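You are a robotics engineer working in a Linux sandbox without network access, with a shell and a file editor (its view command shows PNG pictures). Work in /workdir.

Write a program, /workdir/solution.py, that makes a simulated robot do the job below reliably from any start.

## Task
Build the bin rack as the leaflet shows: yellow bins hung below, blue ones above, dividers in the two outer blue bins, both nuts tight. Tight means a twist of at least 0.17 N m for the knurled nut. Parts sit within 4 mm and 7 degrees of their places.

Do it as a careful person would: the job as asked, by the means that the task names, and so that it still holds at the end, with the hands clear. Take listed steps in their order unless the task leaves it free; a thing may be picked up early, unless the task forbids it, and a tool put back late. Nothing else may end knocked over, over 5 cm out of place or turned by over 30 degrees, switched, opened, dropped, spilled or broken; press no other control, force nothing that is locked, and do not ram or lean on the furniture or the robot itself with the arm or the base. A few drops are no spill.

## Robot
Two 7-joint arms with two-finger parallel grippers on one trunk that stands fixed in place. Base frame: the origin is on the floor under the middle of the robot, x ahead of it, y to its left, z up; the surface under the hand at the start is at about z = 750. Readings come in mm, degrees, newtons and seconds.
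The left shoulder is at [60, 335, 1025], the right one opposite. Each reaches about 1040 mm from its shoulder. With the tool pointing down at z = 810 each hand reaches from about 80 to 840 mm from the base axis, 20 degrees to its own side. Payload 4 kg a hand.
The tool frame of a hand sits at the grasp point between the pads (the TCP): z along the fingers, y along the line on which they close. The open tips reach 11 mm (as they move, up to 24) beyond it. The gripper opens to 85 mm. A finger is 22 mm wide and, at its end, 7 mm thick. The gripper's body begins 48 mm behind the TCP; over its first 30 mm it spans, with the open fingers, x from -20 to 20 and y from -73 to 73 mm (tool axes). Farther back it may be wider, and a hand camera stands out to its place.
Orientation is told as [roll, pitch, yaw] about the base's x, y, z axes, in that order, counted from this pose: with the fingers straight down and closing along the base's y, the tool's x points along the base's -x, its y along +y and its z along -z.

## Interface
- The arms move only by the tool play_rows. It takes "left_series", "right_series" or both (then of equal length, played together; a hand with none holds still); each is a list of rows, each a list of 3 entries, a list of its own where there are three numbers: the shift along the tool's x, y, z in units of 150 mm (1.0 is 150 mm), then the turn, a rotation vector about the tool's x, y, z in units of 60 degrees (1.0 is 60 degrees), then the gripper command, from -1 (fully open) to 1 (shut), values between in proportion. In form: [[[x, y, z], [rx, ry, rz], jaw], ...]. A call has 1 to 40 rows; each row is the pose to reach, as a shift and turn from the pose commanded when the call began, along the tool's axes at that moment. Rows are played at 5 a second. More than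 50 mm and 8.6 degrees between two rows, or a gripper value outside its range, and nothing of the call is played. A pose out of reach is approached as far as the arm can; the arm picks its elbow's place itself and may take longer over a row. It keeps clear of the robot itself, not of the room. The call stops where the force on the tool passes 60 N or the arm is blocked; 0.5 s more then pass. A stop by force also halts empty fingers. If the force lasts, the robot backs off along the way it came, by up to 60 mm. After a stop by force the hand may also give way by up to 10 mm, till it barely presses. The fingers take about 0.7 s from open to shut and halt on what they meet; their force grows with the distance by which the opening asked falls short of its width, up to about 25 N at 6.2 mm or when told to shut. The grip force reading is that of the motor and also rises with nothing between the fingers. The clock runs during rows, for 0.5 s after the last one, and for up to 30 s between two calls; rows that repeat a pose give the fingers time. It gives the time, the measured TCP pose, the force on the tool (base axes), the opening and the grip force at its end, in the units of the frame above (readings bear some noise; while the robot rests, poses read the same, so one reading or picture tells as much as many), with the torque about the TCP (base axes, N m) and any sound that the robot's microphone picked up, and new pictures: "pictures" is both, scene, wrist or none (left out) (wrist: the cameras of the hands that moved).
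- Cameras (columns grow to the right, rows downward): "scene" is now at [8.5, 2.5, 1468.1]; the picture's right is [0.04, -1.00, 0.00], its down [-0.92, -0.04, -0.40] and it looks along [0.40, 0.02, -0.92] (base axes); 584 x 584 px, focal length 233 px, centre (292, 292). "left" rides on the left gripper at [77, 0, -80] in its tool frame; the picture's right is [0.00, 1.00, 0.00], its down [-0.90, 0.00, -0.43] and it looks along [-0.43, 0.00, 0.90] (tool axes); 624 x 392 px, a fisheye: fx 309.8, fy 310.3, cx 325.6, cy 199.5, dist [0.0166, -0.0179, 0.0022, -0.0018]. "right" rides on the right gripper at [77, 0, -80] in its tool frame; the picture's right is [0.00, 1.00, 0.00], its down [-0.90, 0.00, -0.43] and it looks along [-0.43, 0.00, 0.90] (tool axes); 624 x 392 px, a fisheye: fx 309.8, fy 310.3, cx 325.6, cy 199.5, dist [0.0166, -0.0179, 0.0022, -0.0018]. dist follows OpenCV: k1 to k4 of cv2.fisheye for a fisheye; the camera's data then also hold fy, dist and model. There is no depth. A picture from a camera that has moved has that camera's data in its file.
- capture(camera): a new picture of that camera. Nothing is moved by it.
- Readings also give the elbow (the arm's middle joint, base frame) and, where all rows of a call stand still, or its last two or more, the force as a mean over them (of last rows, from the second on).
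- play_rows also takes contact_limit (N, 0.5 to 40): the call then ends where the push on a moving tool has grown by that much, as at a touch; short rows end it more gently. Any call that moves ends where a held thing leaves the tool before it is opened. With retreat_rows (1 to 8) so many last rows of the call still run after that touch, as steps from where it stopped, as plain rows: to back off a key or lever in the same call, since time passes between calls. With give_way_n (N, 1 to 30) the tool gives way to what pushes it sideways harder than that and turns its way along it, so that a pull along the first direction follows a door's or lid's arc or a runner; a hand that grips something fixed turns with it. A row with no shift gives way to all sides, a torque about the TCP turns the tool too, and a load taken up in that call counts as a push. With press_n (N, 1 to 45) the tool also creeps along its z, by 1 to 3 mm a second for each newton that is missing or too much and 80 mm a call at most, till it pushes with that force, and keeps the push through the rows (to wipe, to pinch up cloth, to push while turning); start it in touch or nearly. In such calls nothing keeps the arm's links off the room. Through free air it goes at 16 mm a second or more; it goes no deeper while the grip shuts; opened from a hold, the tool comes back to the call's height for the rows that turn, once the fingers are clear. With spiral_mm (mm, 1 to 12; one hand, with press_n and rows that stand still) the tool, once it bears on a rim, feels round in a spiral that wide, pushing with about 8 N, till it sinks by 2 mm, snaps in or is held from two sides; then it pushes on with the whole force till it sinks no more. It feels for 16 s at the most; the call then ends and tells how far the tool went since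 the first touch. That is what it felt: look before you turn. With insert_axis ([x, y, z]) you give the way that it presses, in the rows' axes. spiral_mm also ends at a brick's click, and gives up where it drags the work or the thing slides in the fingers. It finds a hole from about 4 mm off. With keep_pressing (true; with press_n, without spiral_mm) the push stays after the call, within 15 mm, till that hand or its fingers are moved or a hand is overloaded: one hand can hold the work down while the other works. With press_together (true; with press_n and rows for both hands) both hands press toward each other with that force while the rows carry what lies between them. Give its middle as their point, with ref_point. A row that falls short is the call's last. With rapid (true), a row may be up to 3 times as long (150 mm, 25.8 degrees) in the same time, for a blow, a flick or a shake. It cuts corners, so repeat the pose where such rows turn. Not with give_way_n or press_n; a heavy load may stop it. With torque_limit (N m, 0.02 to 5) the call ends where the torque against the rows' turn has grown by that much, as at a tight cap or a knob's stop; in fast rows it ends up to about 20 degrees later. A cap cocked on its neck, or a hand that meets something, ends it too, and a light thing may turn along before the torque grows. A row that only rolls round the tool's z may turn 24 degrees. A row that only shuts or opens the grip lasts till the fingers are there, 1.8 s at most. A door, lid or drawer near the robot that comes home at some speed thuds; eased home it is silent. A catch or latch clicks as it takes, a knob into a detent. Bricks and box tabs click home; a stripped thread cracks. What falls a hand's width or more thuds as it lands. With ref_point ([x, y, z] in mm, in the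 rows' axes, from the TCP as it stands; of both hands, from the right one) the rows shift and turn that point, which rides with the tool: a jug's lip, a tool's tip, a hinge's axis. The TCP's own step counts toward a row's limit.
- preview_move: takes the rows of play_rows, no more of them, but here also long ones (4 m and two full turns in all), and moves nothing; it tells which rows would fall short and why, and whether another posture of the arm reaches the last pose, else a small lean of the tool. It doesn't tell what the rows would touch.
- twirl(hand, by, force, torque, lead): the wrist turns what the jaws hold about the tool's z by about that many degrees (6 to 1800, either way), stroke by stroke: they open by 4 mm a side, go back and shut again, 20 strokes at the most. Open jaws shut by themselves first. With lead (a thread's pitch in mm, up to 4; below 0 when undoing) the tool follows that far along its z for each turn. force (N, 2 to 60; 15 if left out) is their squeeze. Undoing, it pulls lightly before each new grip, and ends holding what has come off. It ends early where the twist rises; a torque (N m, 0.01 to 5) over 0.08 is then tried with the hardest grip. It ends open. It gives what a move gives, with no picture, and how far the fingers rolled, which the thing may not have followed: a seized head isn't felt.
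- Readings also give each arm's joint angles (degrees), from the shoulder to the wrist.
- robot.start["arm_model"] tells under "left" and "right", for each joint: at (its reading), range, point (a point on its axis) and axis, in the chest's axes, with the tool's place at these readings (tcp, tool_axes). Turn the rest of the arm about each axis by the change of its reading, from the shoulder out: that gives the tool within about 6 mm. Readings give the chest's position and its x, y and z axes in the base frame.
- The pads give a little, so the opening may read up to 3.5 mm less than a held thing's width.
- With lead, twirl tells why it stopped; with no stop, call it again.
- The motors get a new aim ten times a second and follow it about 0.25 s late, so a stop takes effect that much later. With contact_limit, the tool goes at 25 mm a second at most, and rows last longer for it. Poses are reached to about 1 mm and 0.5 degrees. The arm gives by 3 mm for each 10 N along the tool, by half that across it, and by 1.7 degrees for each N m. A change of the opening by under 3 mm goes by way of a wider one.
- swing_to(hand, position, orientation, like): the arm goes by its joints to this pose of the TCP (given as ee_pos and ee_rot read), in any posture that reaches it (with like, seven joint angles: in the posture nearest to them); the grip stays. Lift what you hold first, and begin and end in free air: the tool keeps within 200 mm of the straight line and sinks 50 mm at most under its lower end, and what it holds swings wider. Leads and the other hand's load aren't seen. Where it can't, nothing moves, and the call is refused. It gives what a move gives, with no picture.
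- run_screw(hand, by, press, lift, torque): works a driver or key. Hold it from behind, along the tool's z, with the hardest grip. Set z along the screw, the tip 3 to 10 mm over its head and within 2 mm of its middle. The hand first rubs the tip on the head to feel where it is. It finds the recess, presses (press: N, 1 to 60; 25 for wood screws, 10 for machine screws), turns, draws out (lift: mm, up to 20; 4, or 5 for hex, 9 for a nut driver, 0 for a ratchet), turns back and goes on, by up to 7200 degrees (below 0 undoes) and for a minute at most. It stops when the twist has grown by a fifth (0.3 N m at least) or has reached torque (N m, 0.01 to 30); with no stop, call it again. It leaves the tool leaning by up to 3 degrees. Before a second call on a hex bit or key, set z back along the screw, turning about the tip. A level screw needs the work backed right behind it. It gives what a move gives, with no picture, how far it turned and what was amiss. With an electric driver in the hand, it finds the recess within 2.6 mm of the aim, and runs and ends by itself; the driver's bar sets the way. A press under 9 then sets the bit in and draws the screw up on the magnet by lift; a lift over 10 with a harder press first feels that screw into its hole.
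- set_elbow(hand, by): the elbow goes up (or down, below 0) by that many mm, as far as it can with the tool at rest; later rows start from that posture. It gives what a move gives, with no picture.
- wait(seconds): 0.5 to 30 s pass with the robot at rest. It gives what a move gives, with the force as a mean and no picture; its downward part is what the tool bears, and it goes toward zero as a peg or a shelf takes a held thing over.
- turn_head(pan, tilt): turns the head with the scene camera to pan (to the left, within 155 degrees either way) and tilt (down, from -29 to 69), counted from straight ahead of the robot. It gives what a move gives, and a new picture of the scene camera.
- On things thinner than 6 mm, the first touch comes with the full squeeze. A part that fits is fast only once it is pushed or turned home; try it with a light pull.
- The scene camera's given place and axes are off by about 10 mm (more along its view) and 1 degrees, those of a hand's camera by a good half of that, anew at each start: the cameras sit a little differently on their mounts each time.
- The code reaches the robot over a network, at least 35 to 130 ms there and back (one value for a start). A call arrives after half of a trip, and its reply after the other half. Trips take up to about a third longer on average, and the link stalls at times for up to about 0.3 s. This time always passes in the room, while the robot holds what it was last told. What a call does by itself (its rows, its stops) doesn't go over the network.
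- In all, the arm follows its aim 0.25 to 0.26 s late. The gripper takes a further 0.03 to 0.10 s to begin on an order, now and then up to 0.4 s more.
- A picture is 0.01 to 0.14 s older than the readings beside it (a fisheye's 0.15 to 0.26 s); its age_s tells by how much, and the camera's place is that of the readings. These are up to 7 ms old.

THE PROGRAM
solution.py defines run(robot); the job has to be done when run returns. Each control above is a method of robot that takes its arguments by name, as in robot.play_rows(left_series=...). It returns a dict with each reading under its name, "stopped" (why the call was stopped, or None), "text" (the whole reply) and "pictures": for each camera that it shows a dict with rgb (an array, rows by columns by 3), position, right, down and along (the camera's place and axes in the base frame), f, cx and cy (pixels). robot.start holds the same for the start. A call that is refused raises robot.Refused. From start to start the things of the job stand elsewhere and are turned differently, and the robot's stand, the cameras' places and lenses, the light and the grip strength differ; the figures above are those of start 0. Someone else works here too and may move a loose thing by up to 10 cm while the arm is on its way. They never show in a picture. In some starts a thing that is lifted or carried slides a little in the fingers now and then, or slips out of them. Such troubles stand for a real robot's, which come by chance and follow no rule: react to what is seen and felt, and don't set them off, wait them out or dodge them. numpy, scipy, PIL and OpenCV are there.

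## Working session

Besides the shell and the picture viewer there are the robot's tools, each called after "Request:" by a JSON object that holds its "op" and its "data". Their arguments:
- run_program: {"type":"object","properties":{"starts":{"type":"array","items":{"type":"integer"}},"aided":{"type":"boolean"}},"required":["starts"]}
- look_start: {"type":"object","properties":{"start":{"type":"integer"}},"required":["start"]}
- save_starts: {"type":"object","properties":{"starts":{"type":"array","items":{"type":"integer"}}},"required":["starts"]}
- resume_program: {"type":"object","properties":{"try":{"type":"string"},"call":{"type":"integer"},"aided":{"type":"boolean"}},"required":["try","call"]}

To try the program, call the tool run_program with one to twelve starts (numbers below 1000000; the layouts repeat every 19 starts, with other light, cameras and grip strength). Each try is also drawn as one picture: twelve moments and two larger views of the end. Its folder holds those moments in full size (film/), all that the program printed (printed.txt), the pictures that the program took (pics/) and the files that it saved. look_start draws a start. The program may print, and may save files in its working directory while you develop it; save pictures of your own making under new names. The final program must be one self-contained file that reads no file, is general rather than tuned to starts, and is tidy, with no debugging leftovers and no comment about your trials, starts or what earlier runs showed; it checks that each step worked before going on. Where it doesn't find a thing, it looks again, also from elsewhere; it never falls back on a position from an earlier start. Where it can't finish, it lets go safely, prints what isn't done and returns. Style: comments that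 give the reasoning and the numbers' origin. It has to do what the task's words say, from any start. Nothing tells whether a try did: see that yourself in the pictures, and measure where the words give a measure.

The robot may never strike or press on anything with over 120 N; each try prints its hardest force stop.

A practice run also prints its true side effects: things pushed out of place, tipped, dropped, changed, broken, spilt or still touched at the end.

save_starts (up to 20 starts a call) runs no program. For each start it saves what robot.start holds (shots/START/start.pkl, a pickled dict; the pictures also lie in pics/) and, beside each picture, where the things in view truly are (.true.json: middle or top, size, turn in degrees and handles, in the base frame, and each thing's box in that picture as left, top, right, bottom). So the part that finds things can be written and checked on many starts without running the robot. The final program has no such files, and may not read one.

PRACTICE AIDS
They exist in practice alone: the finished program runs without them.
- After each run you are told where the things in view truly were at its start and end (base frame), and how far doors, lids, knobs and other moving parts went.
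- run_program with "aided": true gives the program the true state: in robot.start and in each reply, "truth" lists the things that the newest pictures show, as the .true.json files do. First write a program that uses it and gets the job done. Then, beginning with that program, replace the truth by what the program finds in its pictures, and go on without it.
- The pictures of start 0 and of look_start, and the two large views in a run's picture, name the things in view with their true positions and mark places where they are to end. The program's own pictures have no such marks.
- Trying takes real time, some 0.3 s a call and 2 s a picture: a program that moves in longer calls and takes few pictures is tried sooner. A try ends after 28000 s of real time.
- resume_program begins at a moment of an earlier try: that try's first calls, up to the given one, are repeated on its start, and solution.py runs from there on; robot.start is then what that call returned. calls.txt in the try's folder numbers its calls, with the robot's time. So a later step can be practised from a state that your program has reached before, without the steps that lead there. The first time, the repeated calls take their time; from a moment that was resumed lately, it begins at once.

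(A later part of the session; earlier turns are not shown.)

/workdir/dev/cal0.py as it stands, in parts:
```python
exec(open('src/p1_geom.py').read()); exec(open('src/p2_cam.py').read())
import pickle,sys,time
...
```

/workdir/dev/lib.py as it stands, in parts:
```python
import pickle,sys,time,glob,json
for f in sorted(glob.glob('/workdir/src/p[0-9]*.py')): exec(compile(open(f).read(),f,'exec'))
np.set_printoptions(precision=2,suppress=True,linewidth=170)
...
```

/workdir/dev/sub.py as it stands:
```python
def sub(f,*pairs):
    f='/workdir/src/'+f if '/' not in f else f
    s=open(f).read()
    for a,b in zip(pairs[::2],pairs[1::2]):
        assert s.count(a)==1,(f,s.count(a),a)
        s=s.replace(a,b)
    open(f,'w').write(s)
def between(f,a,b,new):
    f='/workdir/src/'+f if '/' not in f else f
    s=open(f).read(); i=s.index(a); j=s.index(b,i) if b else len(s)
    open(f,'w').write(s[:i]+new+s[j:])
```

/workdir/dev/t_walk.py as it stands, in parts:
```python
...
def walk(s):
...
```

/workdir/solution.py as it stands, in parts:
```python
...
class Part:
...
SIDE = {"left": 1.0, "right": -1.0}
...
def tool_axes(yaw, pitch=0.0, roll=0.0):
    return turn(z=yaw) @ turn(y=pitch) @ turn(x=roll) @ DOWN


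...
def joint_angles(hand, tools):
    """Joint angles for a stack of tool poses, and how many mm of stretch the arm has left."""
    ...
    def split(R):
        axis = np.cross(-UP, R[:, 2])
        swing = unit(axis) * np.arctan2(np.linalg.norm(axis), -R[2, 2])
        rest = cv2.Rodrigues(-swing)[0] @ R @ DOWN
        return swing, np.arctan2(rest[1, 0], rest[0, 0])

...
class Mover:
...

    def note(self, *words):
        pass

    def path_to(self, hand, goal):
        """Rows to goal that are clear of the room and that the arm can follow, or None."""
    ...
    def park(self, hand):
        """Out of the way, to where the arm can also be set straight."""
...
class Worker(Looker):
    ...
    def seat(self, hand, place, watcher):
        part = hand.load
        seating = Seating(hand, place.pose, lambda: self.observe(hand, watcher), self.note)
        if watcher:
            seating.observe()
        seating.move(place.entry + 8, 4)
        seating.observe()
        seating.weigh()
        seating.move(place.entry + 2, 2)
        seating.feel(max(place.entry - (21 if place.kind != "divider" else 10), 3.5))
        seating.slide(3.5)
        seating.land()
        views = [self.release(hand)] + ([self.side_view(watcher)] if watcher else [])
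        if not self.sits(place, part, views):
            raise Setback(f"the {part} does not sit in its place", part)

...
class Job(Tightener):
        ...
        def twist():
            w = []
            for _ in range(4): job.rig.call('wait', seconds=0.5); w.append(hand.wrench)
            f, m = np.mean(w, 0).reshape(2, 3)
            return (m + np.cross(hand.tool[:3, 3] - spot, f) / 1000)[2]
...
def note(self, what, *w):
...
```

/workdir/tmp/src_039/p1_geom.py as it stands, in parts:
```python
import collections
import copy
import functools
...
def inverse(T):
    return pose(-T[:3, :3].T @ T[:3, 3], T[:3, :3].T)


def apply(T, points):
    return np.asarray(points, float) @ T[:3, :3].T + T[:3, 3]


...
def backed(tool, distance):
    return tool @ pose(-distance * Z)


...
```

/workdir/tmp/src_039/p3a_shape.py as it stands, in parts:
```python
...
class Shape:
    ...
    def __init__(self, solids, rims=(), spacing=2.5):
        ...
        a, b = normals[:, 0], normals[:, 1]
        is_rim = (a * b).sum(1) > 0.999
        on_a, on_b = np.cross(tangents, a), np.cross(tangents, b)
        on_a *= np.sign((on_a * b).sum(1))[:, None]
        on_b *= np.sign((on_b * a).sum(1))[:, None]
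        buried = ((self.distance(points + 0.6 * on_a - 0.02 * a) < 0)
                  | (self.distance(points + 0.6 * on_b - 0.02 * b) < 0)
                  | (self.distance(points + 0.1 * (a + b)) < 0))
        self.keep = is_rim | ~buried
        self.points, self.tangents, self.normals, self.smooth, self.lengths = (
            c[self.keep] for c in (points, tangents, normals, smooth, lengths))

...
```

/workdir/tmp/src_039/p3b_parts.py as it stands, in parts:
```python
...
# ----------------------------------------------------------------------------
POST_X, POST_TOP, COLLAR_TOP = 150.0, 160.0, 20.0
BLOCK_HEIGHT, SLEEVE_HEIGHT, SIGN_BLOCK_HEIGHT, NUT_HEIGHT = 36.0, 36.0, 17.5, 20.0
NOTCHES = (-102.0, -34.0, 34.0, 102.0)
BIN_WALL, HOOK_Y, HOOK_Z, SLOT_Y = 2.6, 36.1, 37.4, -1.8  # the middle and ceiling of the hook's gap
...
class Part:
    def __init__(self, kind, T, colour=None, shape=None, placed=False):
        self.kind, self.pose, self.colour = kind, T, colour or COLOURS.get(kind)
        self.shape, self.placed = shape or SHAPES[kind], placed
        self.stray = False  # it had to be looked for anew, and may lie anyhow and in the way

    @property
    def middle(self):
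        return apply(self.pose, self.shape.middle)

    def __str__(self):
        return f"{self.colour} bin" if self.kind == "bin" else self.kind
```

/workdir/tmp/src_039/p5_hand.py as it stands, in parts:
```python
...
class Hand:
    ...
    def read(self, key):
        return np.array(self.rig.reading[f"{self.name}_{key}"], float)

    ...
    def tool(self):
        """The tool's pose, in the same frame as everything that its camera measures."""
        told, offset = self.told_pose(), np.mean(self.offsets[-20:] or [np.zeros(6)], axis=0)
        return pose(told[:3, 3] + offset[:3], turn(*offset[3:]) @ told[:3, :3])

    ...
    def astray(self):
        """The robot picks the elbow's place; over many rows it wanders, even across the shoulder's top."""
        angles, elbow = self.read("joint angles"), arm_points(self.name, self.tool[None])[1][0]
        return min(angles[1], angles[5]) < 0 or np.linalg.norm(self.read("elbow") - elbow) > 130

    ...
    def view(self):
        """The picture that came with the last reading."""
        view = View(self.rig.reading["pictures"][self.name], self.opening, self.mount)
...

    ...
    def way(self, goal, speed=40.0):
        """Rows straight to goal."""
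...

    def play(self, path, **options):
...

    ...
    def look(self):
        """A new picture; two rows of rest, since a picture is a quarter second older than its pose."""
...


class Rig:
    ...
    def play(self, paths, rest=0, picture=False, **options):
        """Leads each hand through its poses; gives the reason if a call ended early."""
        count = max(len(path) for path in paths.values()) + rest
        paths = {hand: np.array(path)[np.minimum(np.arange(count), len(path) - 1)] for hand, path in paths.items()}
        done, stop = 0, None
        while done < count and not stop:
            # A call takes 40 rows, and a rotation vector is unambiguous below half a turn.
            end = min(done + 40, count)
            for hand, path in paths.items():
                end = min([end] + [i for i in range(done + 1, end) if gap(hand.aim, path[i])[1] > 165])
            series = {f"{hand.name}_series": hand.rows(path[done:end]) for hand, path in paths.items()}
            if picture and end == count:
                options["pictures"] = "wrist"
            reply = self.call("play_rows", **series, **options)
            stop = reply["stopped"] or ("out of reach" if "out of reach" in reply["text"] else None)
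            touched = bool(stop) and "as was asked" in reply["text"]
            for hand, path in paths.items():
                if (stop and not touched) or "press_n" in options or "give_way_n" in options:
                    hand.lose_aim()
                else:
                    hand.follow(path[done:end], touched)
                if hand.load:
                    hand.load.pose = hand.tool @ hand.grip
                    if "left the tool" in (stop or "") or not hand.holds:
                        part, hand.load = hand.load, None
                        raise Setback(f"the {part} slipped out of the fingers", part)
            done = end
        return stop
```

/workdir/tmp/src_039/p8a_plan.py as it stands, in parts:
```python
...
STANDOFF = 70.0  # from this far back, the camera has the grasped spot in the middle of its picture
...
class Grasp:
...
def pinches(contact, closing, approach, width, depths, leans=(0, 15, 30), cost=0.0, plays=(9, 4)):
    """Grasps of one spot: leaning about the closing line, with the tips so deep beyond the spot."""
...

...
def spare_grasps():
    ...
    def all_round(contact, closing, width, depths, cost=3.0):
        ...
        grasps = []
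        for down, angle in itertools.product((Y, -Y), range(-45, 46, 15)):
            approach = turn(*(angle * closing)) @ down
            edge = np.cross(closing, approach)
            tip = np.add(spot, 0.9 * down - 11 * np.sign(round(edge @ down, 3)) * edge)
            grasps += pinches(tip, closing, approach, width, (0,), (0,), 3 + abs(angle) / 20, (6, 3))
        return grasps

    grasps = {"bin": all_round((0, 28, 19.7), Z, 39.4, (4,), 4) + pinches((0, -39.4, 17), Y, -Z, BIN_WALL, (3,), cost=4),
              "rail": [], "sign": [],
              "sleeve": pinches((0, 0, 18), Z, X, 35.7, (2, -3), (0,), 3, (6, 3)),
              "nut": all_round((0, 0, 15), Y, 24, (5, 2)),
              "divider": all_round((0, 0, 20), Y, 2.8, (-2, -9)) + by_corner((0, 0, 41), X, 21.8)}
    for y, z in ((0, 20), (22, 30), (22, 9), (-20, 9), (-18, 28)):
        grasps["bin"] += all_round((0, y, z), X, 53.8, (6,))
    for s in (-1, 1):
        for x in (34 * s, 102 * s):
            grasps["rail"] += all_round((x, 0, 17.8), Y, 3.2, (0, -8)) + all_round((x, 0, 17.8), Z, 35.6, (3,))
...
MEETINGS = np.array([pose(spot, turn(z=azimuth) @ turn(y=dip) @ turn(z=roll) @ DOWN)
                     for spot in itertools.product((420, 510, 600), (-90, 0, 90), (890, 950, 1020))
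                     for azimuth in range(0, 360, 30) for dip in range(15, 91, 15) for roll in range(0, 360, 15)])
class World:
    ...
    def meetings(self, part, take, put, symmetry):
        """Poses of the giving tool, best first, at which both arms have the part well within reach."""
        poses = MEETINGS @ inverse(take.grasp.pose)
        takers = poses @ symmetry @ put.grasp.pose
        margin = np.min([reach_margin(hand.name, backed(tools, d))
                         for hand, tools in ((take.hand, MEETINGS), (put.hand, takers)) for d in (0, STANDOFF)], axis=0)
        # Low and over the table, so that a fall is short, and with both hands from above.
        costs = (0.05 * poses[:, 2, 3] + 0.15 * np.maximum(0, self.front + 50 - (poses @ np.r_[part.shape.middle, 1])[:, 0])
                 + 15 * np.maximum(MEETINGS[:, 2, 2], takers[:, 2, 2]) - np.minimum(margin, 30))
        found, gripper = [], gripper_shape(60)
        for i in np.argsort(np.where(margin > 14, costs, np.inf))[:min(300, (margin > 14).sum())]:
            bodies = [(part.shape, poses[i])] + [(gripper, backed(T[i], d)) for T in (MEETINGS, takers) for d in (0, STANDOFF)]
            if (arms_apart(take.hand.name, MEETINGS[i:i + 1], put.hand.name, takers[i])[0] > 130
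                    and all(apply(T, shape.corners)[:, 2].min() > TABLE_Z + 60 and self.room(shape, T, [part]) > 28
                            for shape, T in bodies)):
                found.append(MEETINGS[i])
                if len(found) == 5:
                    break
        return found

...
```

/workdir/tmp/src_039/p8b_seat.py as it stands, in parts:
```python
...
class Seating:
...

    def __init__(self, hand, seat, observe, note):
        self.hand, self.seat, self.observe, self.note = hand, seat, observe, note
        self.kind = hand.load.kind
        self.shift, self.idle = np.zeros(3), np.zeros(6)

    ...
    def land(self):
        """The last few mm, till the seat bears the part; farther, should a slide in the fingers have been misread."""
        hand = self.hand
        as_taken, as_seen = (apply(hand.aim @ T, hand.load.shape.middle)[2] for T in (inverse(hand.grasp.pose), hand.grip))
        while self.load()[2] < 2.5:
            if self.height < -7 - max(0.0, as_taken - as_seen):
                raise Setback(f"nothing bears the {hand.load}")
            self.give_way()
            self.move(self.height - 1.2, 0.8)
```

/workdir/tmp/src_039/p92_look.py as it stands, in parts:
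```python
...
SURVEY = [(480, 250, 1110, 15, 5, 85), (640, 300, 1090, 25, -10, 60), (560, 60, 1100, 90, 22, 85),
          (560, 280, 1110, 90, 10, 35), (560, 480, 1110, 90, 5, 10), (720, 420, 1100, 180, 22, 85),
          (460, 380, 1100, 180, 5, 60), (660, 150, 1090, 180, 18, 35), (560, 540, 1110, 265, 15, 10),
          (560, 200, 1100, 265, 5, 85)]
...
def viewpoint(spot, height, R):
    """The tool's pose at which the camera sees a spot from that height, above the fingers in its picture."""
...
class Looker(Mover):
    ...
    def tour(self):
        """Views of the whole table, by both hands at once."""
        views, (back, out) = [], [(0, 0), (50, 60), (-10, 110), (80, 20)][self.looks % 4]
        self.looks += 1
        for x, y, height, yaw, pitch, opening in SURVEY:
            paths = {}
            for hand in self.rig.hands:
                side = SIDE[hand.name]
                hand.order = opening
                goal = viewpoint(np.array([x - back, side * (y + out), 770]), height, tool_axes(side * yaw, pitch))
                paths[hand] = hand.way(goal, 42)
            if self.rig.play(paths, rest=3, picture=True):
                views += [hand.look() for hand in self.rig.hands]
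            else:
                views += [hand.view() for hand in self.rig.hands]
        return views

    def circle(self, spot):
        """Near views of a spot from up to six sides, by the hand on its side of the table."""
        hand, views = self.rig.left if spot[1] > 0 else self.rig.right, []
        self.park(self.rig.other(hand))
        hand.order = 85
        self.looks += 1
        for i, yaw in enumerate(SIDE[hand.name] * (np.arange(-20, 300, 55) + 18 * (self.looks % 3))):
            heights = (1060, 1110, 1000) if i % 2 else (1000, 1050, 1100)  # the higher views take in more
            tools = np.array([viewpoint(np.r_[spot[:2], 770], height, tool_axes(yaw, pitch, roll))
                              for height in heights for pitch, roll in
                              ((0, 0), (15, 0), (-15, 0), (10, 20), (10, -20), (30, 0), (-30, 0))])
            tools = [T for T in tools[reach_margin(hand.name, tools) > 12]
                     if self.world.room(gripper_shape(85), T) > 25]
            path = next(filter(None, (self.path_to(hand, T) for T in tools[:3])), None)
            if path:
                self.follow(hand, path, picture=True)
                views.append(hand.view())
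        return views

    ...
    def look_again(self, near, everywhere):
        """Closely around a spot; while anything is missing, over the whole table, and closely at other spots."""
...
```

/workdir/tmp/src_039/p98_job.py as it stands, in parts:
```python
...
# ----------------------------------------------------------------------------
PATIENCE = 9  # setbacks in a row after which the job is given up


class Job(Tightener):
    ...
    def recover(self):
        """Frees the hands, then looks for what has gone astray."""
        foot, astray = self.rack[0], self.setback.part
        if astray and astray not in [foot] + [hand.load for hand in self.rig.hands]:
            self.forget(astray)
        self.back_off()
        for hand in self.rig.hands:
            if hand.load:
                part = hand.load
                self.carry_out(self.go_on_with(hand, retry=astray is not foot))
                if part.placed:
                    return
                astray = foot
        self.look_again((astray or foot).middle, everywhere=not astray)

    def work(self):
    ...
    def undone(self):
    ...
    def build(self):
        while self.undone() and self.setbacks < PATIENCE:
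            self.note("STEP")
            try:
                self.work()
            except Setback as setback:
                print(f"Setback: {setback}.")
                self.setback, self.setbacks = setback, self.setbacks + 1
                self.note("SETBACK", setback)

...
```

```bash
cd /workdir; cat > tmp/ed.py <<'EOF'
exec(open('/workdir/dev/sub.py').read())
sub('p1_geom.py','import collections\n','''"""Builds the bin rack of the leaflet with two arms.

Both hand cameras first tour the table, which calibrates them and finds the kit by fitting edge
models.  Then, in the leaflet's order, each part is taken (and if need be passed to the other
hand), measured in the fingers, felt down into its seat and checked in a picture; at last the nuts
are run down to a measured twist.  Whenever a check fails, the hands back off, look again and the
step is planned anew.
"""
import collections
''')
sub('p3a_shape.py','self.keep = is_rim','keep = is_rim','c[self.keep] for','c[keep] for')
sub('p3b_parts.py','''POST_X, POST_TOP, COLLAR_TOP = 150.0, 160.0, 20.0
BLOCK_HEIGHT, SLEEVE_HEIGHT, SIGN_BLOCK_HEIGHT, NUT_HEIGHT = 36.0, 36.0, 17.5, 20.0
''','''POST_X, POST_TOP, COLLAR_TOP, NUT_HEIGHT = 150.0, 160.0, 20.0, 20.0
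''')
sub('p5_hand.py','''if (stop and not touched) or "press_n" in options or "give_way_n" in options:''','if stop and not touched:',
'''    @property
    def astray(self):''','''    @property
    def wound(self):
        """The last joint has gone round the other way than the arm's model takes it, so rows would meet its stop."""
        return abs(self.read("joint angles")[6] - joint_angles(self.name, self.tool[None])[0][0, 6]) > 180

    @property
    def astray(self):''',
'return min(angles[1], angles[5]) < 0 or np.linalg','return self.wound or min(angles[1], angles[5]) < 0 or np.linalg')
between('p92_look.py','        self.looks += 1\n        for x, y, height','    def circle(','''        self.looks, stop = self.looks + 1, None
        for x, y, height, yaw, pitch, opening in SURVEY:
            for hand in self.rig.hands:
                if hand.wound or (stop and hand.astray):
                    self.park(hand)
            paths = {}
            for hand in self.rig.hands:
                side = SIDE[hand.name]
                hand.order = opening
                goal = viewpoint(np.array([x - back, side * (y + out), 770]), height, tool_axes(side * yaw, pitch))
                paths[hand] = hand.way(goal, 42)
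            stop = self.rig.play(paths, rest=3, picture=True)
            views += [hand.look() if stop else hand.view() for hand in self.rig.hands]
        return views

''')
sub('p98_job.py',
'PATIENCE = 9  # setbacks in a row after which the job is given up\n',
'PATIENCE, ENDURANCE = 9, 20  # the job is given up after so many setbacks in a row, or in all\n',
'''        while self.undone() and self.setbacks < PATIENCE:
''','''        total = 0
        while self.undone() and self.setbacks < PATIENCE and total < ENDURANCE:
''',
'self.setback, self.setbacks = setback, self.setbacks + 1','self.setback, self.setbacks, total = setback, self.setbacks + 1, total + 1',
'''        self.look_again((astray or foot).middle, everywhere=not astray)
''','''        if not astray and self.setbacks > 3:  # a part that stays missing may be one that the survey overlooked
            self.first = None
        self.look_again((astray or foot).middle, everywhere=not astray)
''')
sub('p8a_plan.py',
'''    grasps = {"bin": all_round((0, 28, 19.7), Z, 39.4, (4,), 4) + pinches((0, -39.4, 17), Y, -Z, BIN_WALL, (3,), cost=4),
''','''    grasps = {"bin": (all_round((0, 28, 19.7), Z, 39.4, (4,), 4)
                      + pinches((0, -39.4, 17), Y, -Z, BIN_WALL, (3,), cost=4)),
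''',
'''        costs = (0.05 * poses[:, 2, 3] + 0.15 * np.maximum(0, self.front + 50 - (poses @ np.r_[part.shape.middle, 1])[:, 0])
                 + 15 * np.maximum(MEETINGS[:, 2, 2], takers[:, 2, 2]) - np.minimum(margin, 30))
''','''        overhang = np.maximum(0, self.front + 50 - poses[:, 0] @ np.r_[part.shape.middle, 1])
        costs = (0.05 * poses[:, 2, 3] + 0.15 * overhang + 15 * np.maximum(MEETINGS[:, 2, 2], takers[:, 2, 2])
                 - np.minimum(margin, 30))
''',
'''            bodies = [(part.shape, poses[i])] + [(gripper, backed(T[i], d)) for T in (MEETINGS, takers) for d in (0, STANDOFF)]
''','''            bodies = [(part.shape, poses[i])]
            bodies += [(gripper, backed(T[i], d)) for T in (MEETINGS, takers) for d in (0, STANDOFF)]
''')
sub('p8b_seat.py','''        as_taken, as_seen = (apply(hand.aim @ T, hand.load.shape.middle)[2] for T in (inverse(hand.grasp.pose), hand.grip))
''','''        as_taken, as_seen = (apply(hand.aim @ grip, hand.load.shape.middle)[2]
                             for grip in (inverse(hand.grasp.pose), hand.grip))
''')
EOF
python tmp/ed.py; cat > dev/final.py <<'EOF'
import glob,re,ast,collections
s=''.join(open(f).read() for f in sorted(glob.glob('/workdir/src/p[0-9]*.py')))
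for a,b in (('    def note(self, *words):\n        pass\n\n',''),('observe, note):','observe):'),('self.observe, self.note = hand, seat, observe, note','self.observe = hand, seat, observe'),(', self.note)',')')):
    assert a in s,a
    s=s.replace(a,b)
s=re.sub(r'(?m)^ *self\.note\(.*\n','',s)
assert 'note(' not in s and 'self.note' not in s
s=s.rstrip('\n')+'\n'; tree=ast.parse(s)
open('/workdir/solution.py','w').write(s)
words=collections.Counter(re.findall(r'[A-Za-z_]\w*',s))
print('once:',[n for n in {x.name for x in ast.walk(tree) if isinstance(x,(ast.FunctionDef,ast.ClassDef))}|{x.id for x in ast.walk(tree) if isinstance(x,ast.Name) and isinstance(x.ctx,ast.Store)}|{x.attr for x in ast.walk(tree) if isinstance(x,ast.Attribute) and isinstance(x.ctx,ast.Store)} if words[n]==1])
for f in ast.walk(tree):
    if isinstance(f,ast.FunctionDef):
        load={x.id for x in ast.walk(f) if isinstance(x,ast.Name) and isinstance(x.ctx,ast.Load)}
        un=({x.id for x in ast.walk(f) if isinstance(x,ast.Name) and isinstance(x.ctx,ast.Store)}|{a.arg for a in f.args.args})-load-{'_','self'}
        if un: print('unused in',f.name,un)
print('long:',[i+1 for i,l in enumerate(s.split('\n')) if len(l)>120],'blank3:',len(re.findall(r'\n\n\n\n',s)),'lines',s.count('\n'))
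EOF
python dev/final.py; grep -n -i "start\b\|trial\|run \|runs\|earlier\|tries\b" solution.py | grep "#\|\"\"\"" | head; grep -n "print(\|open(" solution.py
```

```text
once: []
unused in refit {'before'}
unused in measure_nut {'before'}
long: [] blank3: 0 lines 2845
205:        self.edges = []  # (start, end, normals of the two faces, smooth)
317:    """Two end blocks with holes for the posts, and what joins them; x runs along it."""
415:# Lengths between the joints that robot.start["arm_model"] lists.
519:    """A step did not go as planned; the job looks again and tries anew."""
549:        self.tries = 0  # how often the load was brought to its place anew
994:        # Each ramp runs from what the wood and the table reach under a colour cast to what the part shows.
1235:PAIRS = ([0, 1, 2, 0, 0, 1], [0, 1, 2, 1, 2, 2])  # the six entries of a symmetric 3 x 3 matrix
1603:        """A part at T looks the same turned by its symmetries: those poses with their cost in reach."""
2508:    """Runs a nut down its stud.  The last twist is always twirl's, whose grip is harder than that of rows.
2817:                print(f"Setback: {setback}.")
2837:            print(f"Setback: {setback}.")
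2845:    print("Not done: " + "; ".join(undone) + "." if undone else "The rack is built and both nuts are tight.")
```

```bash
cd /workdir; export OMP_NUM_THREADS=1; python - <<'EOF'
s=open('dev/final.py').read()
s=s.replace("(', self.note)',')')):","(', self.note)',')'),('        before = part.pose\\n        spread = np.array','        spread = np.array'),('        before = nut.pose\\n','')):")
open('dev/final.py','w').write(s)
EOF
python dev/final.py; cat > dev/ends.py <<'EOF'
import sys,glob,cv2,numpy as np
rows=[]
for d in sys.argv[1:]:
    fs=sorted(glob.glob(d+'/pics/*t.png'),key=lambda f:int(f.split('/')[-1].split('_')[0]))[-5:]
    ims=[cv2.imread(f) for f in fs]
    def score(im):
        b,g,r=cv2.split(im.astype(int)); return ((b-np.maximum(r,g))>35).sum()
    ims=sorted(ims,key=score)[::-1][:1]
    im=(255*(ims[0]/255.)**0.75).astype('u1'); cv2.putText(im,d.split('_')[-1],(8,24),0,0.8,(0,255,0),2); rows.append(im)
while len(rows)%3: rows.append(0*rows[0])
cv2.imwrite('/workdir/tmp/a.png',np.vstack([np.hstack(rows[i:i+3]) for i in range(0,len(rows),3)]))
EOF
python dev/ends.py runs/039_start{74,94,68,38,44,47,51,52,50}; grep -h "NUT END\|STANCE" runs/039_start{74,94,68,38,44,47,51,52,50}/dev.txt | cut -d' ' -f3- | paste - - - - | cut -c1-200; grep -h "twirl" runs/039_start68/dev.txt | tail -2 | cut -c1-420
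```

```text
once: []
long: [] blank3: 0 lines 2843
STANCE left -42.48 0 55 0	NUT END 2 2.89	STANCE left -25.01 6 55 8	NUT END 2 1.50
STANCE left -31.61 0 55 0	NUT END 2 1.95	STANCE left -18.58 4 55 6	NUT END 2 1.43
STANCE right 33.94 0 55 0	NUT END 2 1.71	STANCE left -23.90 18 55 30	NUT END 2 0.36
STANCE right 18.77 0 55 0	NUT END 2 2.21	STANCE left -22.81 0 55 0	NUT END 2 1.82
STANCE right 6.87 0 55 0	NUT END 2 2.38	STANCE left -27.08 0 55 0	NUT END 2 1.84
STANCE left -16.61 0 55 0	NUT END 2 2.02	STANCE right 24.29 0 55 0	NUT END 2 1.74
STANCE right 16.03 0 55 0	NUT END 2 2.58	STANCE left -18.54 0 55 0	NUT END 2 2.70
STANCE right 21.65 0 55 0	NUT END 2 2.44	STANCE left -17.45 0 55 0	NUT END 2 0.37
STANCE left -32.64 0 55 0	NUT END 2 1.12	STANCE right 20.53 0 55 0	NUT END 2 0.56
  #765 twirl {'hand': 'left', 'by': 30, 'force': 60, 'torque': 0.332, 'lead': 1.25} | fingers rolled: 17.0 / strokes: 2 / stopped: the twist at the wrist rose to the torque asked for
  #769 twirl {'hand': 'left', 'by': 30, 'force': 60, 'torque': 0.332, 'lead': 1.25} | fingers rolled: 2.0 / strokes: 2 / stopped: the twist at the wrist rose to the torque asked for
```

View /workdir/tmp/a.png

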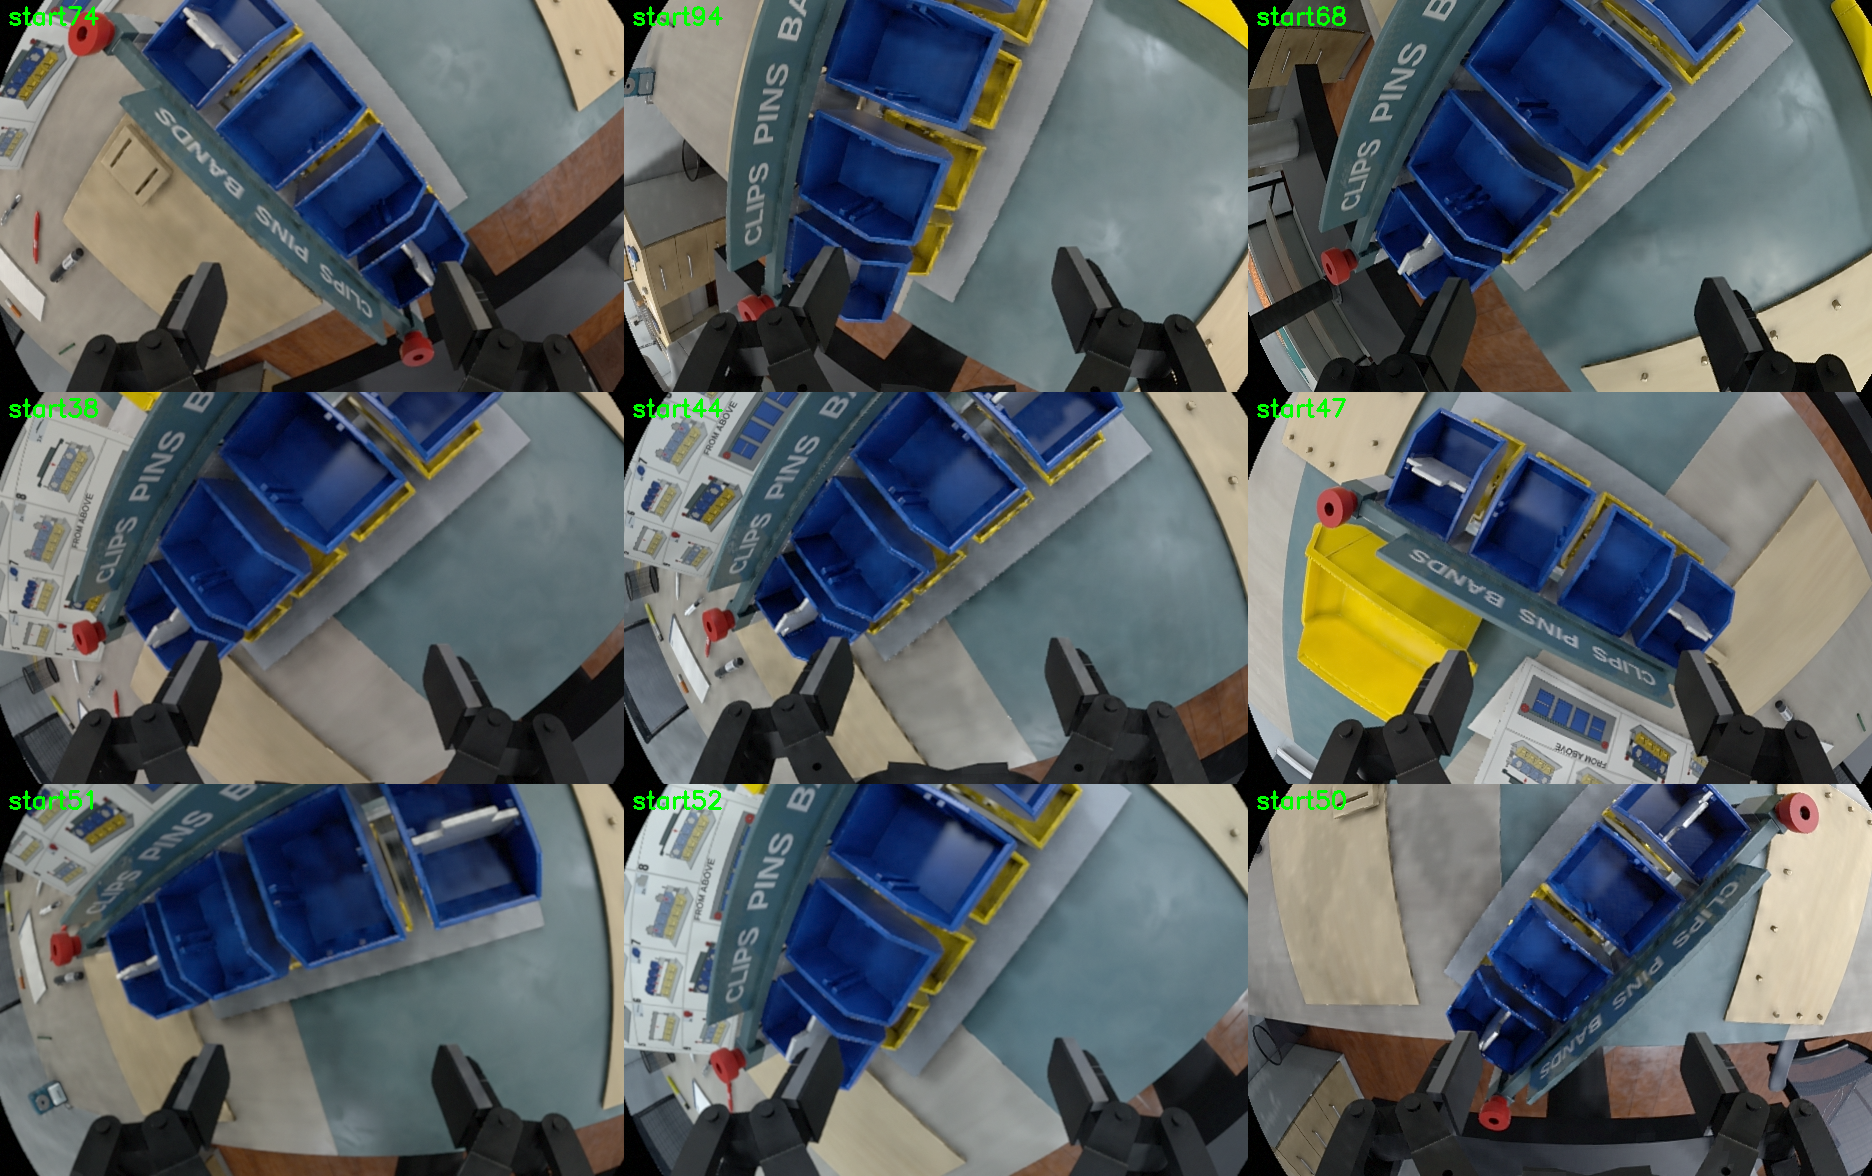

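```bash
cd /workdir; cp solution.py tmp/solution_040.py; rm -rf tmp/src_040; cp -r src tmp/src_040; export OMP_NUM_THREADS=1; python -c "
import solution; print(solution.run)"
```

```text
<function run at 0x7f7db4bf3560>
```

Request:
{"op": "run_program", "data": {"starts": [62,58]}}

```text
start 62: the program ran to its end; ended at 1825 s after 673 calls; force stops 0; side effects: none; picture: runs/041_start62/film.png
truly, at the start (base frame, mm): rack foot middle [489.0, 79.0, 830.0], turned 178.0 degrees; bin rail middle [580.0, -389.0, 771.0], turned -177.0 degrees; small bin middle [346.0, 470.0, 776.0], turned 82.0 degrees; small bin middle [508.0, 340.0, 778.0], turned -90.0 degrees; small bin middle [508.0, 264.0, 778.0], turned -90.0 degrees; small bin middle [620.0, 340.0, 778.0], turned -90.0 degrees; spacer sleeve middle [377.0, -169.0, 776.0], turned 158.0 degrees; bin divider middle [603.0, 264.0, 782.0], turned -90.0 degrees; bin rail middle [508.0, -293.0, 779.0], turned 0.0 degrees; small bin middle [396.0, 340.0, 778.0], turned -90.0 degrees; small bin middle [396.0, 264.0, 778.0], turned -90.0 degrees; small bin middle [508.0, 416.0, 778.0], turned -90.0 degrees; small bin middle [620.0, 416.0, 778.0], turned -90.0 degrees; spacer sleeve middle [443.0, -258.0, 776.0], turned 39.0 degrees; bin divider middle [648.0, 264.0, 782.0], turned -90.0 degrees; header sign middle [508.0, -341.0, 784.0], turned 0.0 degrees
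truly, at the end (base frame, mm): rack foot middle [489.0, 79.0, 830.0], turned 178.0 degrees; bin rail middle [486.0, 39.0, 863.0], turned -2.0 degrees; small bin middle [589.0, 71.0, 788.0], turned 177.0 degrees; small bin middle [455.0, 77.0, 788.0], turned 177.0 degrees; small bin middle [387.0, 80.0, 788.0], turned 177.0 degrees; small bin middle [521.0, 74.0, 788.0], turned 177.0 degrees; bin divider middle [385.0, 82.0, 868.0], turned -2.0 degrees; bin rail middle [487.0, 39.0, 791.0], turned 177.0 degrees; small bin middle [521.0, 74.0, 860.0], turned 178.0 degrees; small bin middle [453.0, 76.0, 860.0], turned 178.0 degrees; small bin middle [589.0, 71.0, 860.0], turned 178.0 degrees; small bin middle [385.0, 79.0, 860.0], turned 178.0 degrees; spacer sleeve middle [637.0, 32.0, 824.0], turned -158.0 degrees; bin divider middle [589.0, 73.0, 868.0], turned 178.0 degrees; header sign middle [486.0, 39.0, 904.0], turned -2.0 degrees; knurled nut middle [637.0, 33.0, 906.0], turned 140.0 degrees
The rack is built and both nuts are tight.

start 58: the program ran to its end; ended at 2001 s after 724 calls; force stops 0; side effects: none; picture: runs/041_start58/film.png
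truly, at the start (base frame, mm): rack foot middle [492.0, -76.0, 830.0], turned -13.0 degrees; bin rail middle [511.0, -379.0, 779.0], turned -2.0 degrees; small bin middle [412.0, 259.0, 778.0], turned -91.0 degrees; small bin middle [523.0, 181.0, 778.0], turned -91.0 degrees; small bin middle [522.0, 105.0, 778.0], turned -91.0 degrees; small bin middle [635.0, 180.0, 778.0], turned -91.0 degrees; spacer sleeve middle [521.0, -333.0, 776.0], turned 166.0 degrees; bin divider middle [617.0, 104.0, 782.0], turned -91.0 degrees; bin rail middle [514.0, -586.0, 771.0], turned -7.0 degrees; small bin middle [411.0, 183.0, 778.0], turned -91.0 degrees; small bin middle [410.0, 107.0, 778.0], turned -91.0 degrees; small bin middle [524.0, 257.0, 778.0], turned -91.0 degrees; small bin middle [613.0, 265.0, 778.0], turned -177.0 degrees; spacer sleeve middle [511.0, -208.0, 768.0], turned 77.0 degrees; bin divider middle [662.0, 103.0, 782.0], turned -91.0 degrees; header sign middle [508.0, -475.0, 784.0], turned -2.0 degrees
truly, at the end (base frame, mm): rack foot middle [492.0, -76.0, 830.0], turned -13.0 degrees; bin rail middle [501.0, -37.0, 863.0], turned -13.0 degrees; small bin middle [392.0, -49.0, 788.0], turned -13.0 degrees; small bin middle [524.0, -79.0, 788.0], turned -13.0 degrees; small bin middle [458.0, -64.0, 788.0], turned -13.0 degrees; small bin middle [591.0, -94.0, 788.0], turned -13.0 degrees; spacer sleeve middle [355.0, -4.0, 824.0], turned -118.0 degrees; bin divider middle [394.0, -52.0, 868.0], turned 167.0 degrees; bin rail middle [500.0, -37.0, 791.0], turned -13.0 degrees; small bin middle [592.0, -94.0, 860.0], turned -13.0 degrees; small bin middle [459.0, -64.0, 860.0], turned -13.0 degrees; small bin middle [526.0, -79.0, 860.0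], turned -13.0 degrees; small bin middle [394.0, -49.0, 860.0], turned -13.0 degrees; spacer sleeve middle [648.0, -70.0, 824.0], turned -41.0 degrees; bin divider middle [592.0, -97.0, 868.0], turned 167.0 degrees; header sign middle [501.0, -37.0, 904.0], turned -13.0 degrees
Setback: the rack is not where it was.
The rack is built and both nuts are tight.
```

```bash
cd /workdir; cmp solution.py tmp/solution_040.py && echo same; ls -d runs/04*; pgrep -af python | head -5; python dev/ends.py runs/041_start62 runs/041_start58; cat runs/041_start58/printed.txt
```

```text
same
runs/041_start58
runs/041_start62
Setback: the rack is not where it was.
The rack is built and both nuts are tight.
```

View /workdir/tmp/a.png

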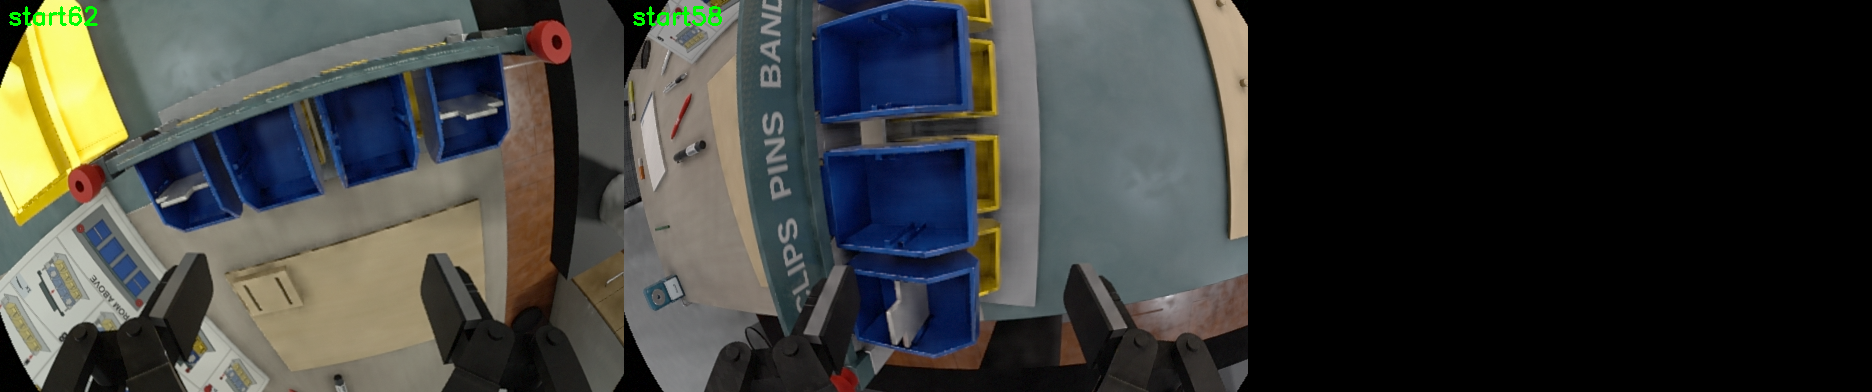

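Request:
{"op": "run_program", "data": {"starts": [59,60,61,64,27]}}

```text
start 59: the program ran to its end; ended at 1917 s after 763 calls; force stops 0; side effects: none; picture: runs/042_start59/film.png
truly, at the start (base frame, mm): rack foot middle [656.0, -17.0, 830.0], turned 91.0 degrees; bin rail middle [608.0, -295.0, 779.0], turned 0.0 degrees; small bin middle [454.0, 399.0, 778.0], turned -126.0 degrees; small bin middle [602.0, 283.0, 778.0], turned -91.0 degrees; small bin middle [601.0, 207.0, 778.0], turned -91.0 degrees; small bin middle [714.0, 281.0, 778.0], turned -91.0 degrees; spacer sleeve middle [465.0, -149.0, 768.0], turned 11.0 degrees; bin divider middle [696.0, 205.0, 782.0], turned -91.0 degrees; bin rail middle [608.0, -343.0, 779.0], turned 0.0 degrees; small bin middle [491.0, 284.0, 778.0], turned -91.0 degrees; small bin middle [503.0, 213.0, 778.0], turned 84.0 degrees; small bin middle [604.0, 359.0, 778.0], turned -91.0 degrees; small bin middle [716.0, 357.0, 778.0], turned -91.0 degrees; spacer sleeve middle [602.0, -438.0, 768.0], turned -112.0 degrees; bin divider middle [741.0, 205.0, 782.0], turned -91.0 degrees; header sign middle [676.0, -397.0, 784.0], turned 180.0 degrees
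truly, at the end (base frame, mm): rack foot middle [656.0, -17.0, 830.0], turned 91.0 degrees; bin rail middle [616.0, -18.0, 791.0], turned 92.0 degrees; small bin middle [653.0, -51.0, 788.0], turned 92.0 degrees; small bin middle [654.0, -118.0, 788.0], turned 92.0 degrees; small bin middle [651.0, 16.0, 788.0], turned 92.0 degrees; small bin middle [649.0, 84.0, 788.0], turned 92.0 degrees; spacer sleeve middle [620.0, -167.0, 824.0], turned 56.0 degrees; bin divider middle [657.0, -119.0, 868.0], turned -89.0 degrees; bin rail middle [615.0, -17.0, 863.0], turned 91.0 degrees; small bin middle [652.0, -50.0, 860.0], turned 91.0 degrees; small bin middle [654.0, -119.0, 860.0], turned 91.0 degrees; small bin middle [650.0, 18.0, 860.0], turned 91.0 degrees; small bin middle [649.0, 86.0, 860.0], turned 91.0 degrees; spacer sleeve middle [612.0, 133.0, 824.0], turned -112.0 degrees; bin divider middle [651.0, 86.0, 868.0], turned -89.0 degrees; header sign middle [615.0, -17.0, 904.0], turned 91.0 degrees
Setback: out of reach.
The rack is built and both nuts are tight.

start 60: the program ran to its end; ended at 1764 s after 658 calls; force stops 0; side effects: none; picture: runs/042_start60/film.png
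truly, at the start (base frame, mm): rack foot middle [567.0, -25.0, 830.0], turned -127.0 degrees; bin rail middle [608.0, -295.0, 779.0], turned 0.0 degrees; small bin middle [475.0, 416.0, 776.0], turned 41.0 degrees; small bin middle [618.0, 284.0, 778.0], turned -92.0 degrees; small bin middle [615.0, 208.0, 778.0], turned -92.0 degrees; small bin middle [730.0, 280.0, 778.0], turned -92.0 degrees; spacer sleeve middle [762.0, -119.0, 768.0], turned 18.0 degrees; bin divider middle [710.0, 205.0, 782.0], turned -92.0 degrees; bin rail middle [608.0, -343.0, 779.0], turned 0.0 degrees; small bin middle [506.0, 287.0, 778.0], turned -92.0 degrees; small bin middle [503.0, 211.0, 778.0], turned -92.0 degrees; small bin middle [620.0, 360.0, 778.0], turned -92.0 degrees; small bin middle [732.0, 356.0, 778.0], turned -92.0 degrees; spacer sleeve middle [500.0, -223.0, 776.0], turned 50.0 degrees; bin divider middle [755.0, 203.0, 782.0], turned -92.0 degrees; header sign middle [608.0, -391.0, 784.0], turned 0.0 degrees
truly, at the end (base frame, mm): rack foot middle [567.0, -25.0, 830.0], turned -127.0 degrees; bin rail middle [599.0, -49.0, 791.0], turned 53.0 degrees; small bin middle [590.0, -1.0, 788.0], turned -127.0 degrees; small bin middle [550.0, -54.0, 788.0], turned -127.0 degrees; small bin middle [631.0, 53.0, 788.0], turned -127.0 degrees; small bin middle [509.0, -108.0, 788.0], turned -127.0 degrees; spacer sleeve middle [509.0, -169.0, 824.0], turned -108.0 degrees; bin divider middle [507.0, -108.0, 868.0], turned -127.0 degrees; bin rail middle [599.0, -50.0, 863.0], turned 53.0 degrees; small bin middle [631.0, 52.0, 860.0], turned -127.0 degrees; small bin middle [509.0, -110.0, 860.0], turned -127.0 degrees; small bin middle [590.0, -1.0, 860.0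], turned -127.0 degrees; small bin middle [549.0, -56.0, 860.0], turned -127.0 degrees; spacer sleeve middle [689.0, 70.0, 824.0], turned 28.0 degrees; bin divider middle [628.0, 54.0, 868.0], turned 53.0 degrees; header sign middle [599.0, -50.0, 904.0], turned 53.0 degrees
The rack is built and both nuts are tight.

start 61: the program ran to its end; ended at 1773 s after 678 calls; force stops 0; side effects: none; picture: runs/042_start61/film.png
truly, at the start (base frame, mm): rack foot middle [669.0, 32.0, 830.0], turned -94.0 degrees; bin rail middle [606.0, -294.0, 779.0], turned 0.0 degrees; small bin middle [484.0, 467.0, 776.0], turned 120.0 degrees; small bin middle [623.0, 341.0, 778.0], turned -89.0 degrees; small bin middle [623.0, 265.0, 778.0], turned -89.0 degrees; small bin middle [735.0, 342.0, 778.0], turned -89.0 degrees; spacer sleeve middle [494.0, -53.0, 768.0], turned -132.0 degrees; bin divider middle [718.0, 266.0, 782.0], turned -89.0 degrees; bin rail middle [606.0, -342.0, 779.0], turned 0.0 degrees; small bin middle [511.0, 340.0, 778.0], turned -89.0 degrees; small bin middle [511.0, 264.0, 778.0], turned -89.0 degrees; small bin middle [622.0, 417.0, 778.0], turned -89.0 degrees; small bin middle [734.0, 418.0, 778.0], turned -89.0 degrees; spacer sleeve middle [486.0, 24.0, 768.0], turned 90.0 degrees; bin divider middle [763.0, 266.0, 782.0], turned -89.0 degrees; header sign middle [610.0, -447.0, 780.0], turned -25.0 degrees
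truly, at the end (base frame, mm): rack foot middle [669.0, 32.0, 830.0], turned -94.0 degrees; bin rail middle [709.0, 30.0, 791.0], turned 86.0 degrees; small bin middle [671.0, -3.0, 788.0], turned -94.0 degrees; small bin middle [680.0, 133.0, 788.0], turned -94.0 degrees; small bin middle [666.0, -70.0, 788.0], turned -94.0 degrees; small bin middle [675.0, 65.0, 788.0], turned -94.0 degrees; bin divider middle [677.0, 133.0, 868.0], turned 86.0 degrees; bin rail middle [709.0, 29.0, 863.0], turned -94.0 degrees; small bin middle [680.0, 132.0, 860.0], turned -94.0 degrees; small bin middle [671.0, -4.0, 860.0], turned -94.0 degrees; small bin middle [675.0, 65.0, 860.0], turned -94.0 degrees; small bin middle [667.0, -71.0, 860.0], turned -94.0 degrees; spacer sleeve middle [699.0, -121.0, 824.0], turned 29.0 degrees; bin divider middle [664.0, -71.0, 868.0], turned -94.0 degrees; header sign middle [709.0, 29.0, 904.0], turned 86.0 degrees; knurled nut middle [719.0, 179.0, 906.0], turned -14.0 degrees
Setback: the sleeve is not where it was.
The rack is built and both nuts are tight.

start 64: the program ran to its end; ended at 2039 s after 819 calls; force stops 0; side effects: none; picture: runs/042_start64/film.png
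truly, at the start (base frame, mm): rack foot middle [555.0, -17.0, 830.0], turned -172.0 degrees; bin rail middle [558.0, -295.0, 779.0], turned 0.0 degrees; small bin middle [442.0, 405.0, 778.0], turned -12.0 degrees; small bin middle [553.0, 300.0, 778.0], turned -86.0 degrees; small bin middle [584.0, 150.0, 774.0], turned 14.0 degrees; small bin middle [665.0, 307.0, 778.0], turned -86.0 degrees; spacer sleeve middle [415.0, -246.0, 776.0], turned -145.0 degrees; bin divider middle [653.0, 230.0, 782.0], turned -86.0 degrees; bin rail middle [578.0, -497.0, 771.0], turned 9.0 degrees; small bin middle [441.0, 293.0, 778.0], turned -86.0 degrees; small bin middle [456.0, 202.0, 778.0], turned -31.0 degrees; small bin middle [548.0, 376.0, 778.0], turned -86.0 degrees; small bin middle [660.0, 383.0, 778.0], turned -86.0 degrees; spacer sleeve middle [528.0, -179.0, 768.0], turned -102.0 degrees; bin divider middle [698.0, 233.0, 782.0], turned -86.0 degrees; header sign middle [558.0, -391.0, 784.0], turned 0.0 degrees
truly, at the end (base frame, mm): rack foot middle [555.0, -18.0, 830.0], turned -172.0 degrees; bin rail middle [560.0, -58.0, 863.0], turned 8.0 degrees; small bin middle [590.0, -17.0, 788.0], turned -172.0 degrees; small bin middle [523.0, -26.0, 788.0], turned -172.0 degrees; small bin middle [656.0, -8.0, 788.0], turned -172.0 degrees; small bin middle [456.0, -36.0, 788.0], turned -172.0 degrees; spacer sleeve middle [412.0, -78.0, 824.0], turned -29.0 degrees; bin divider middle [656.0, -6.0, 868.0], turned -172.0 degrees; bin rail middle [561.0, -58.0, 791.0], turned 8.0 degrees; small bin middle [588.0, -18.0, 860.0], turned -172.0 degrees; small bin middle [657.0, -8.0, 860.0], turned -172.0 degrees; small bin middle [454.0, -36.0, 860.0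], turned -172.0 degrees; small bin middle [521.0, -27.0, 860.0], turned -172.0 degrees; spacer sleeve middle [709.0, -37.0, 824.0], turned -96.0 degrees; bin divider middle [454.0, -34.0, 868.0], turned 8.0 degrees; header sign middle [560.0, -58.0, 904.0], turned 8.0 degrees
Setback: the divider slipped out of the fingers.
Setback: the nut is not where it was.
The rack is built and both nuts are tight.

start 27: the program ran to its end; ended at 1752 s after 660 calls; force stops 0; side effects: none; picture: runs/042_start27/film.png
truly, at the start (base frame, mm): rack foot middle [600.0, 30.0, 830.0], turned -90.0 degrees; bin rail middle [527.0, -265.0, 779.0], turned -1.0 degrees; small bin middle [510.0, 506.0, 770.0], turned -69.0 degrees; small bin middle [558.0, 340.0, 778.0], turned -90.0 degrees; small bin middle [558.0, 264.0, 778.0], turned -90.0 degrees; small bin middle [670.0, 340.0, 778.0], turned -90.0 degrees; spacer sleeve middle [698.0, 30.0, 768.0], turned 72.0 degrees; bin divider middle [653.0, 264.0, 782.0], turned -90.0 degrees; bin rail middle [562.0, -321.0, 779.0], turned 1.0 degrees; small bin middle [446.0, 340.0, 778.0], turned -90.0 degrees; small bin middle [446.0, 264.0, 778.0], turned -90.0 degrees; small bin middle [558.0, 416.0, 778.0], turned -90.0 degrees; small bin middle [670.0, 416.0, 778.0], turned -90.0 degrees; spacer sleeve middle [406.0, -23.0, 768.0], turned 127.0 degrees; bin divider middle [698.0, 264.0, 782.0], turned -90.0 degrees; header sign middle [545.0, -455.0, 780.0], turned -139.0 degrees
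truly, at the end (base frame, mm): rack foot middle [600.0, 30.0, 830.0], turned -90.0 degrees; bin rail middle [640.0, 29.0, 791.0], turned -90.0 degrees; small bin middle [605.0, 131.0, 788.0], turned -90.0 degrees; small bin middle [604.0, 63.0, 788.0], turned -90.0 degrees; small bin middle [604.0, -4.0, 788.0], turned -90.0 degrees; small bin middle [604.0, -72.0, 788.0], turned -90.0 degrees; spacer sleeve middle [640.0, -121.0, 824.0], turned 162.0 degrees; bin divider middle [602.0, -75.0, 868.0], turned 90.0 degrees; bin rail middle [640.0, 29.0, 863.0], turned -90.0 degrees; small bin middle [605.0, 130.0, 860.0], turned -90.0 degrees; small bin middle [604.0, 62.0, 860.0], turned -90.0 degrees; small bin middle [604.0, -6.0, 860.0], turned -90.0 degrees; small bin middle [604.0, -74.0, 860.0], turned -90.0 degrees; spacer sleeve middle [641.0, 180.0, 824.0], turned 37.0 degrees; bin divider middle [602.0, 130.0, 868.0], turned -90.0 degrees; header sign middle [641.0, 29.0, 904.0], turned 90.0 degrees
The rack is built and both nuts are tight.
```

```bash
cd /workdir; cmp solution.py tmp/solution_040.py && echo same; ls -d runs/04*; python dev/ends.py runs/042_start{59,60,61,64,27}
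```

```text
same
runs/041_start58
runs/041_start62
runs/042_start27
runs/042_start59
runs/042_start60
runs/042_start61
runs/042_start64
```

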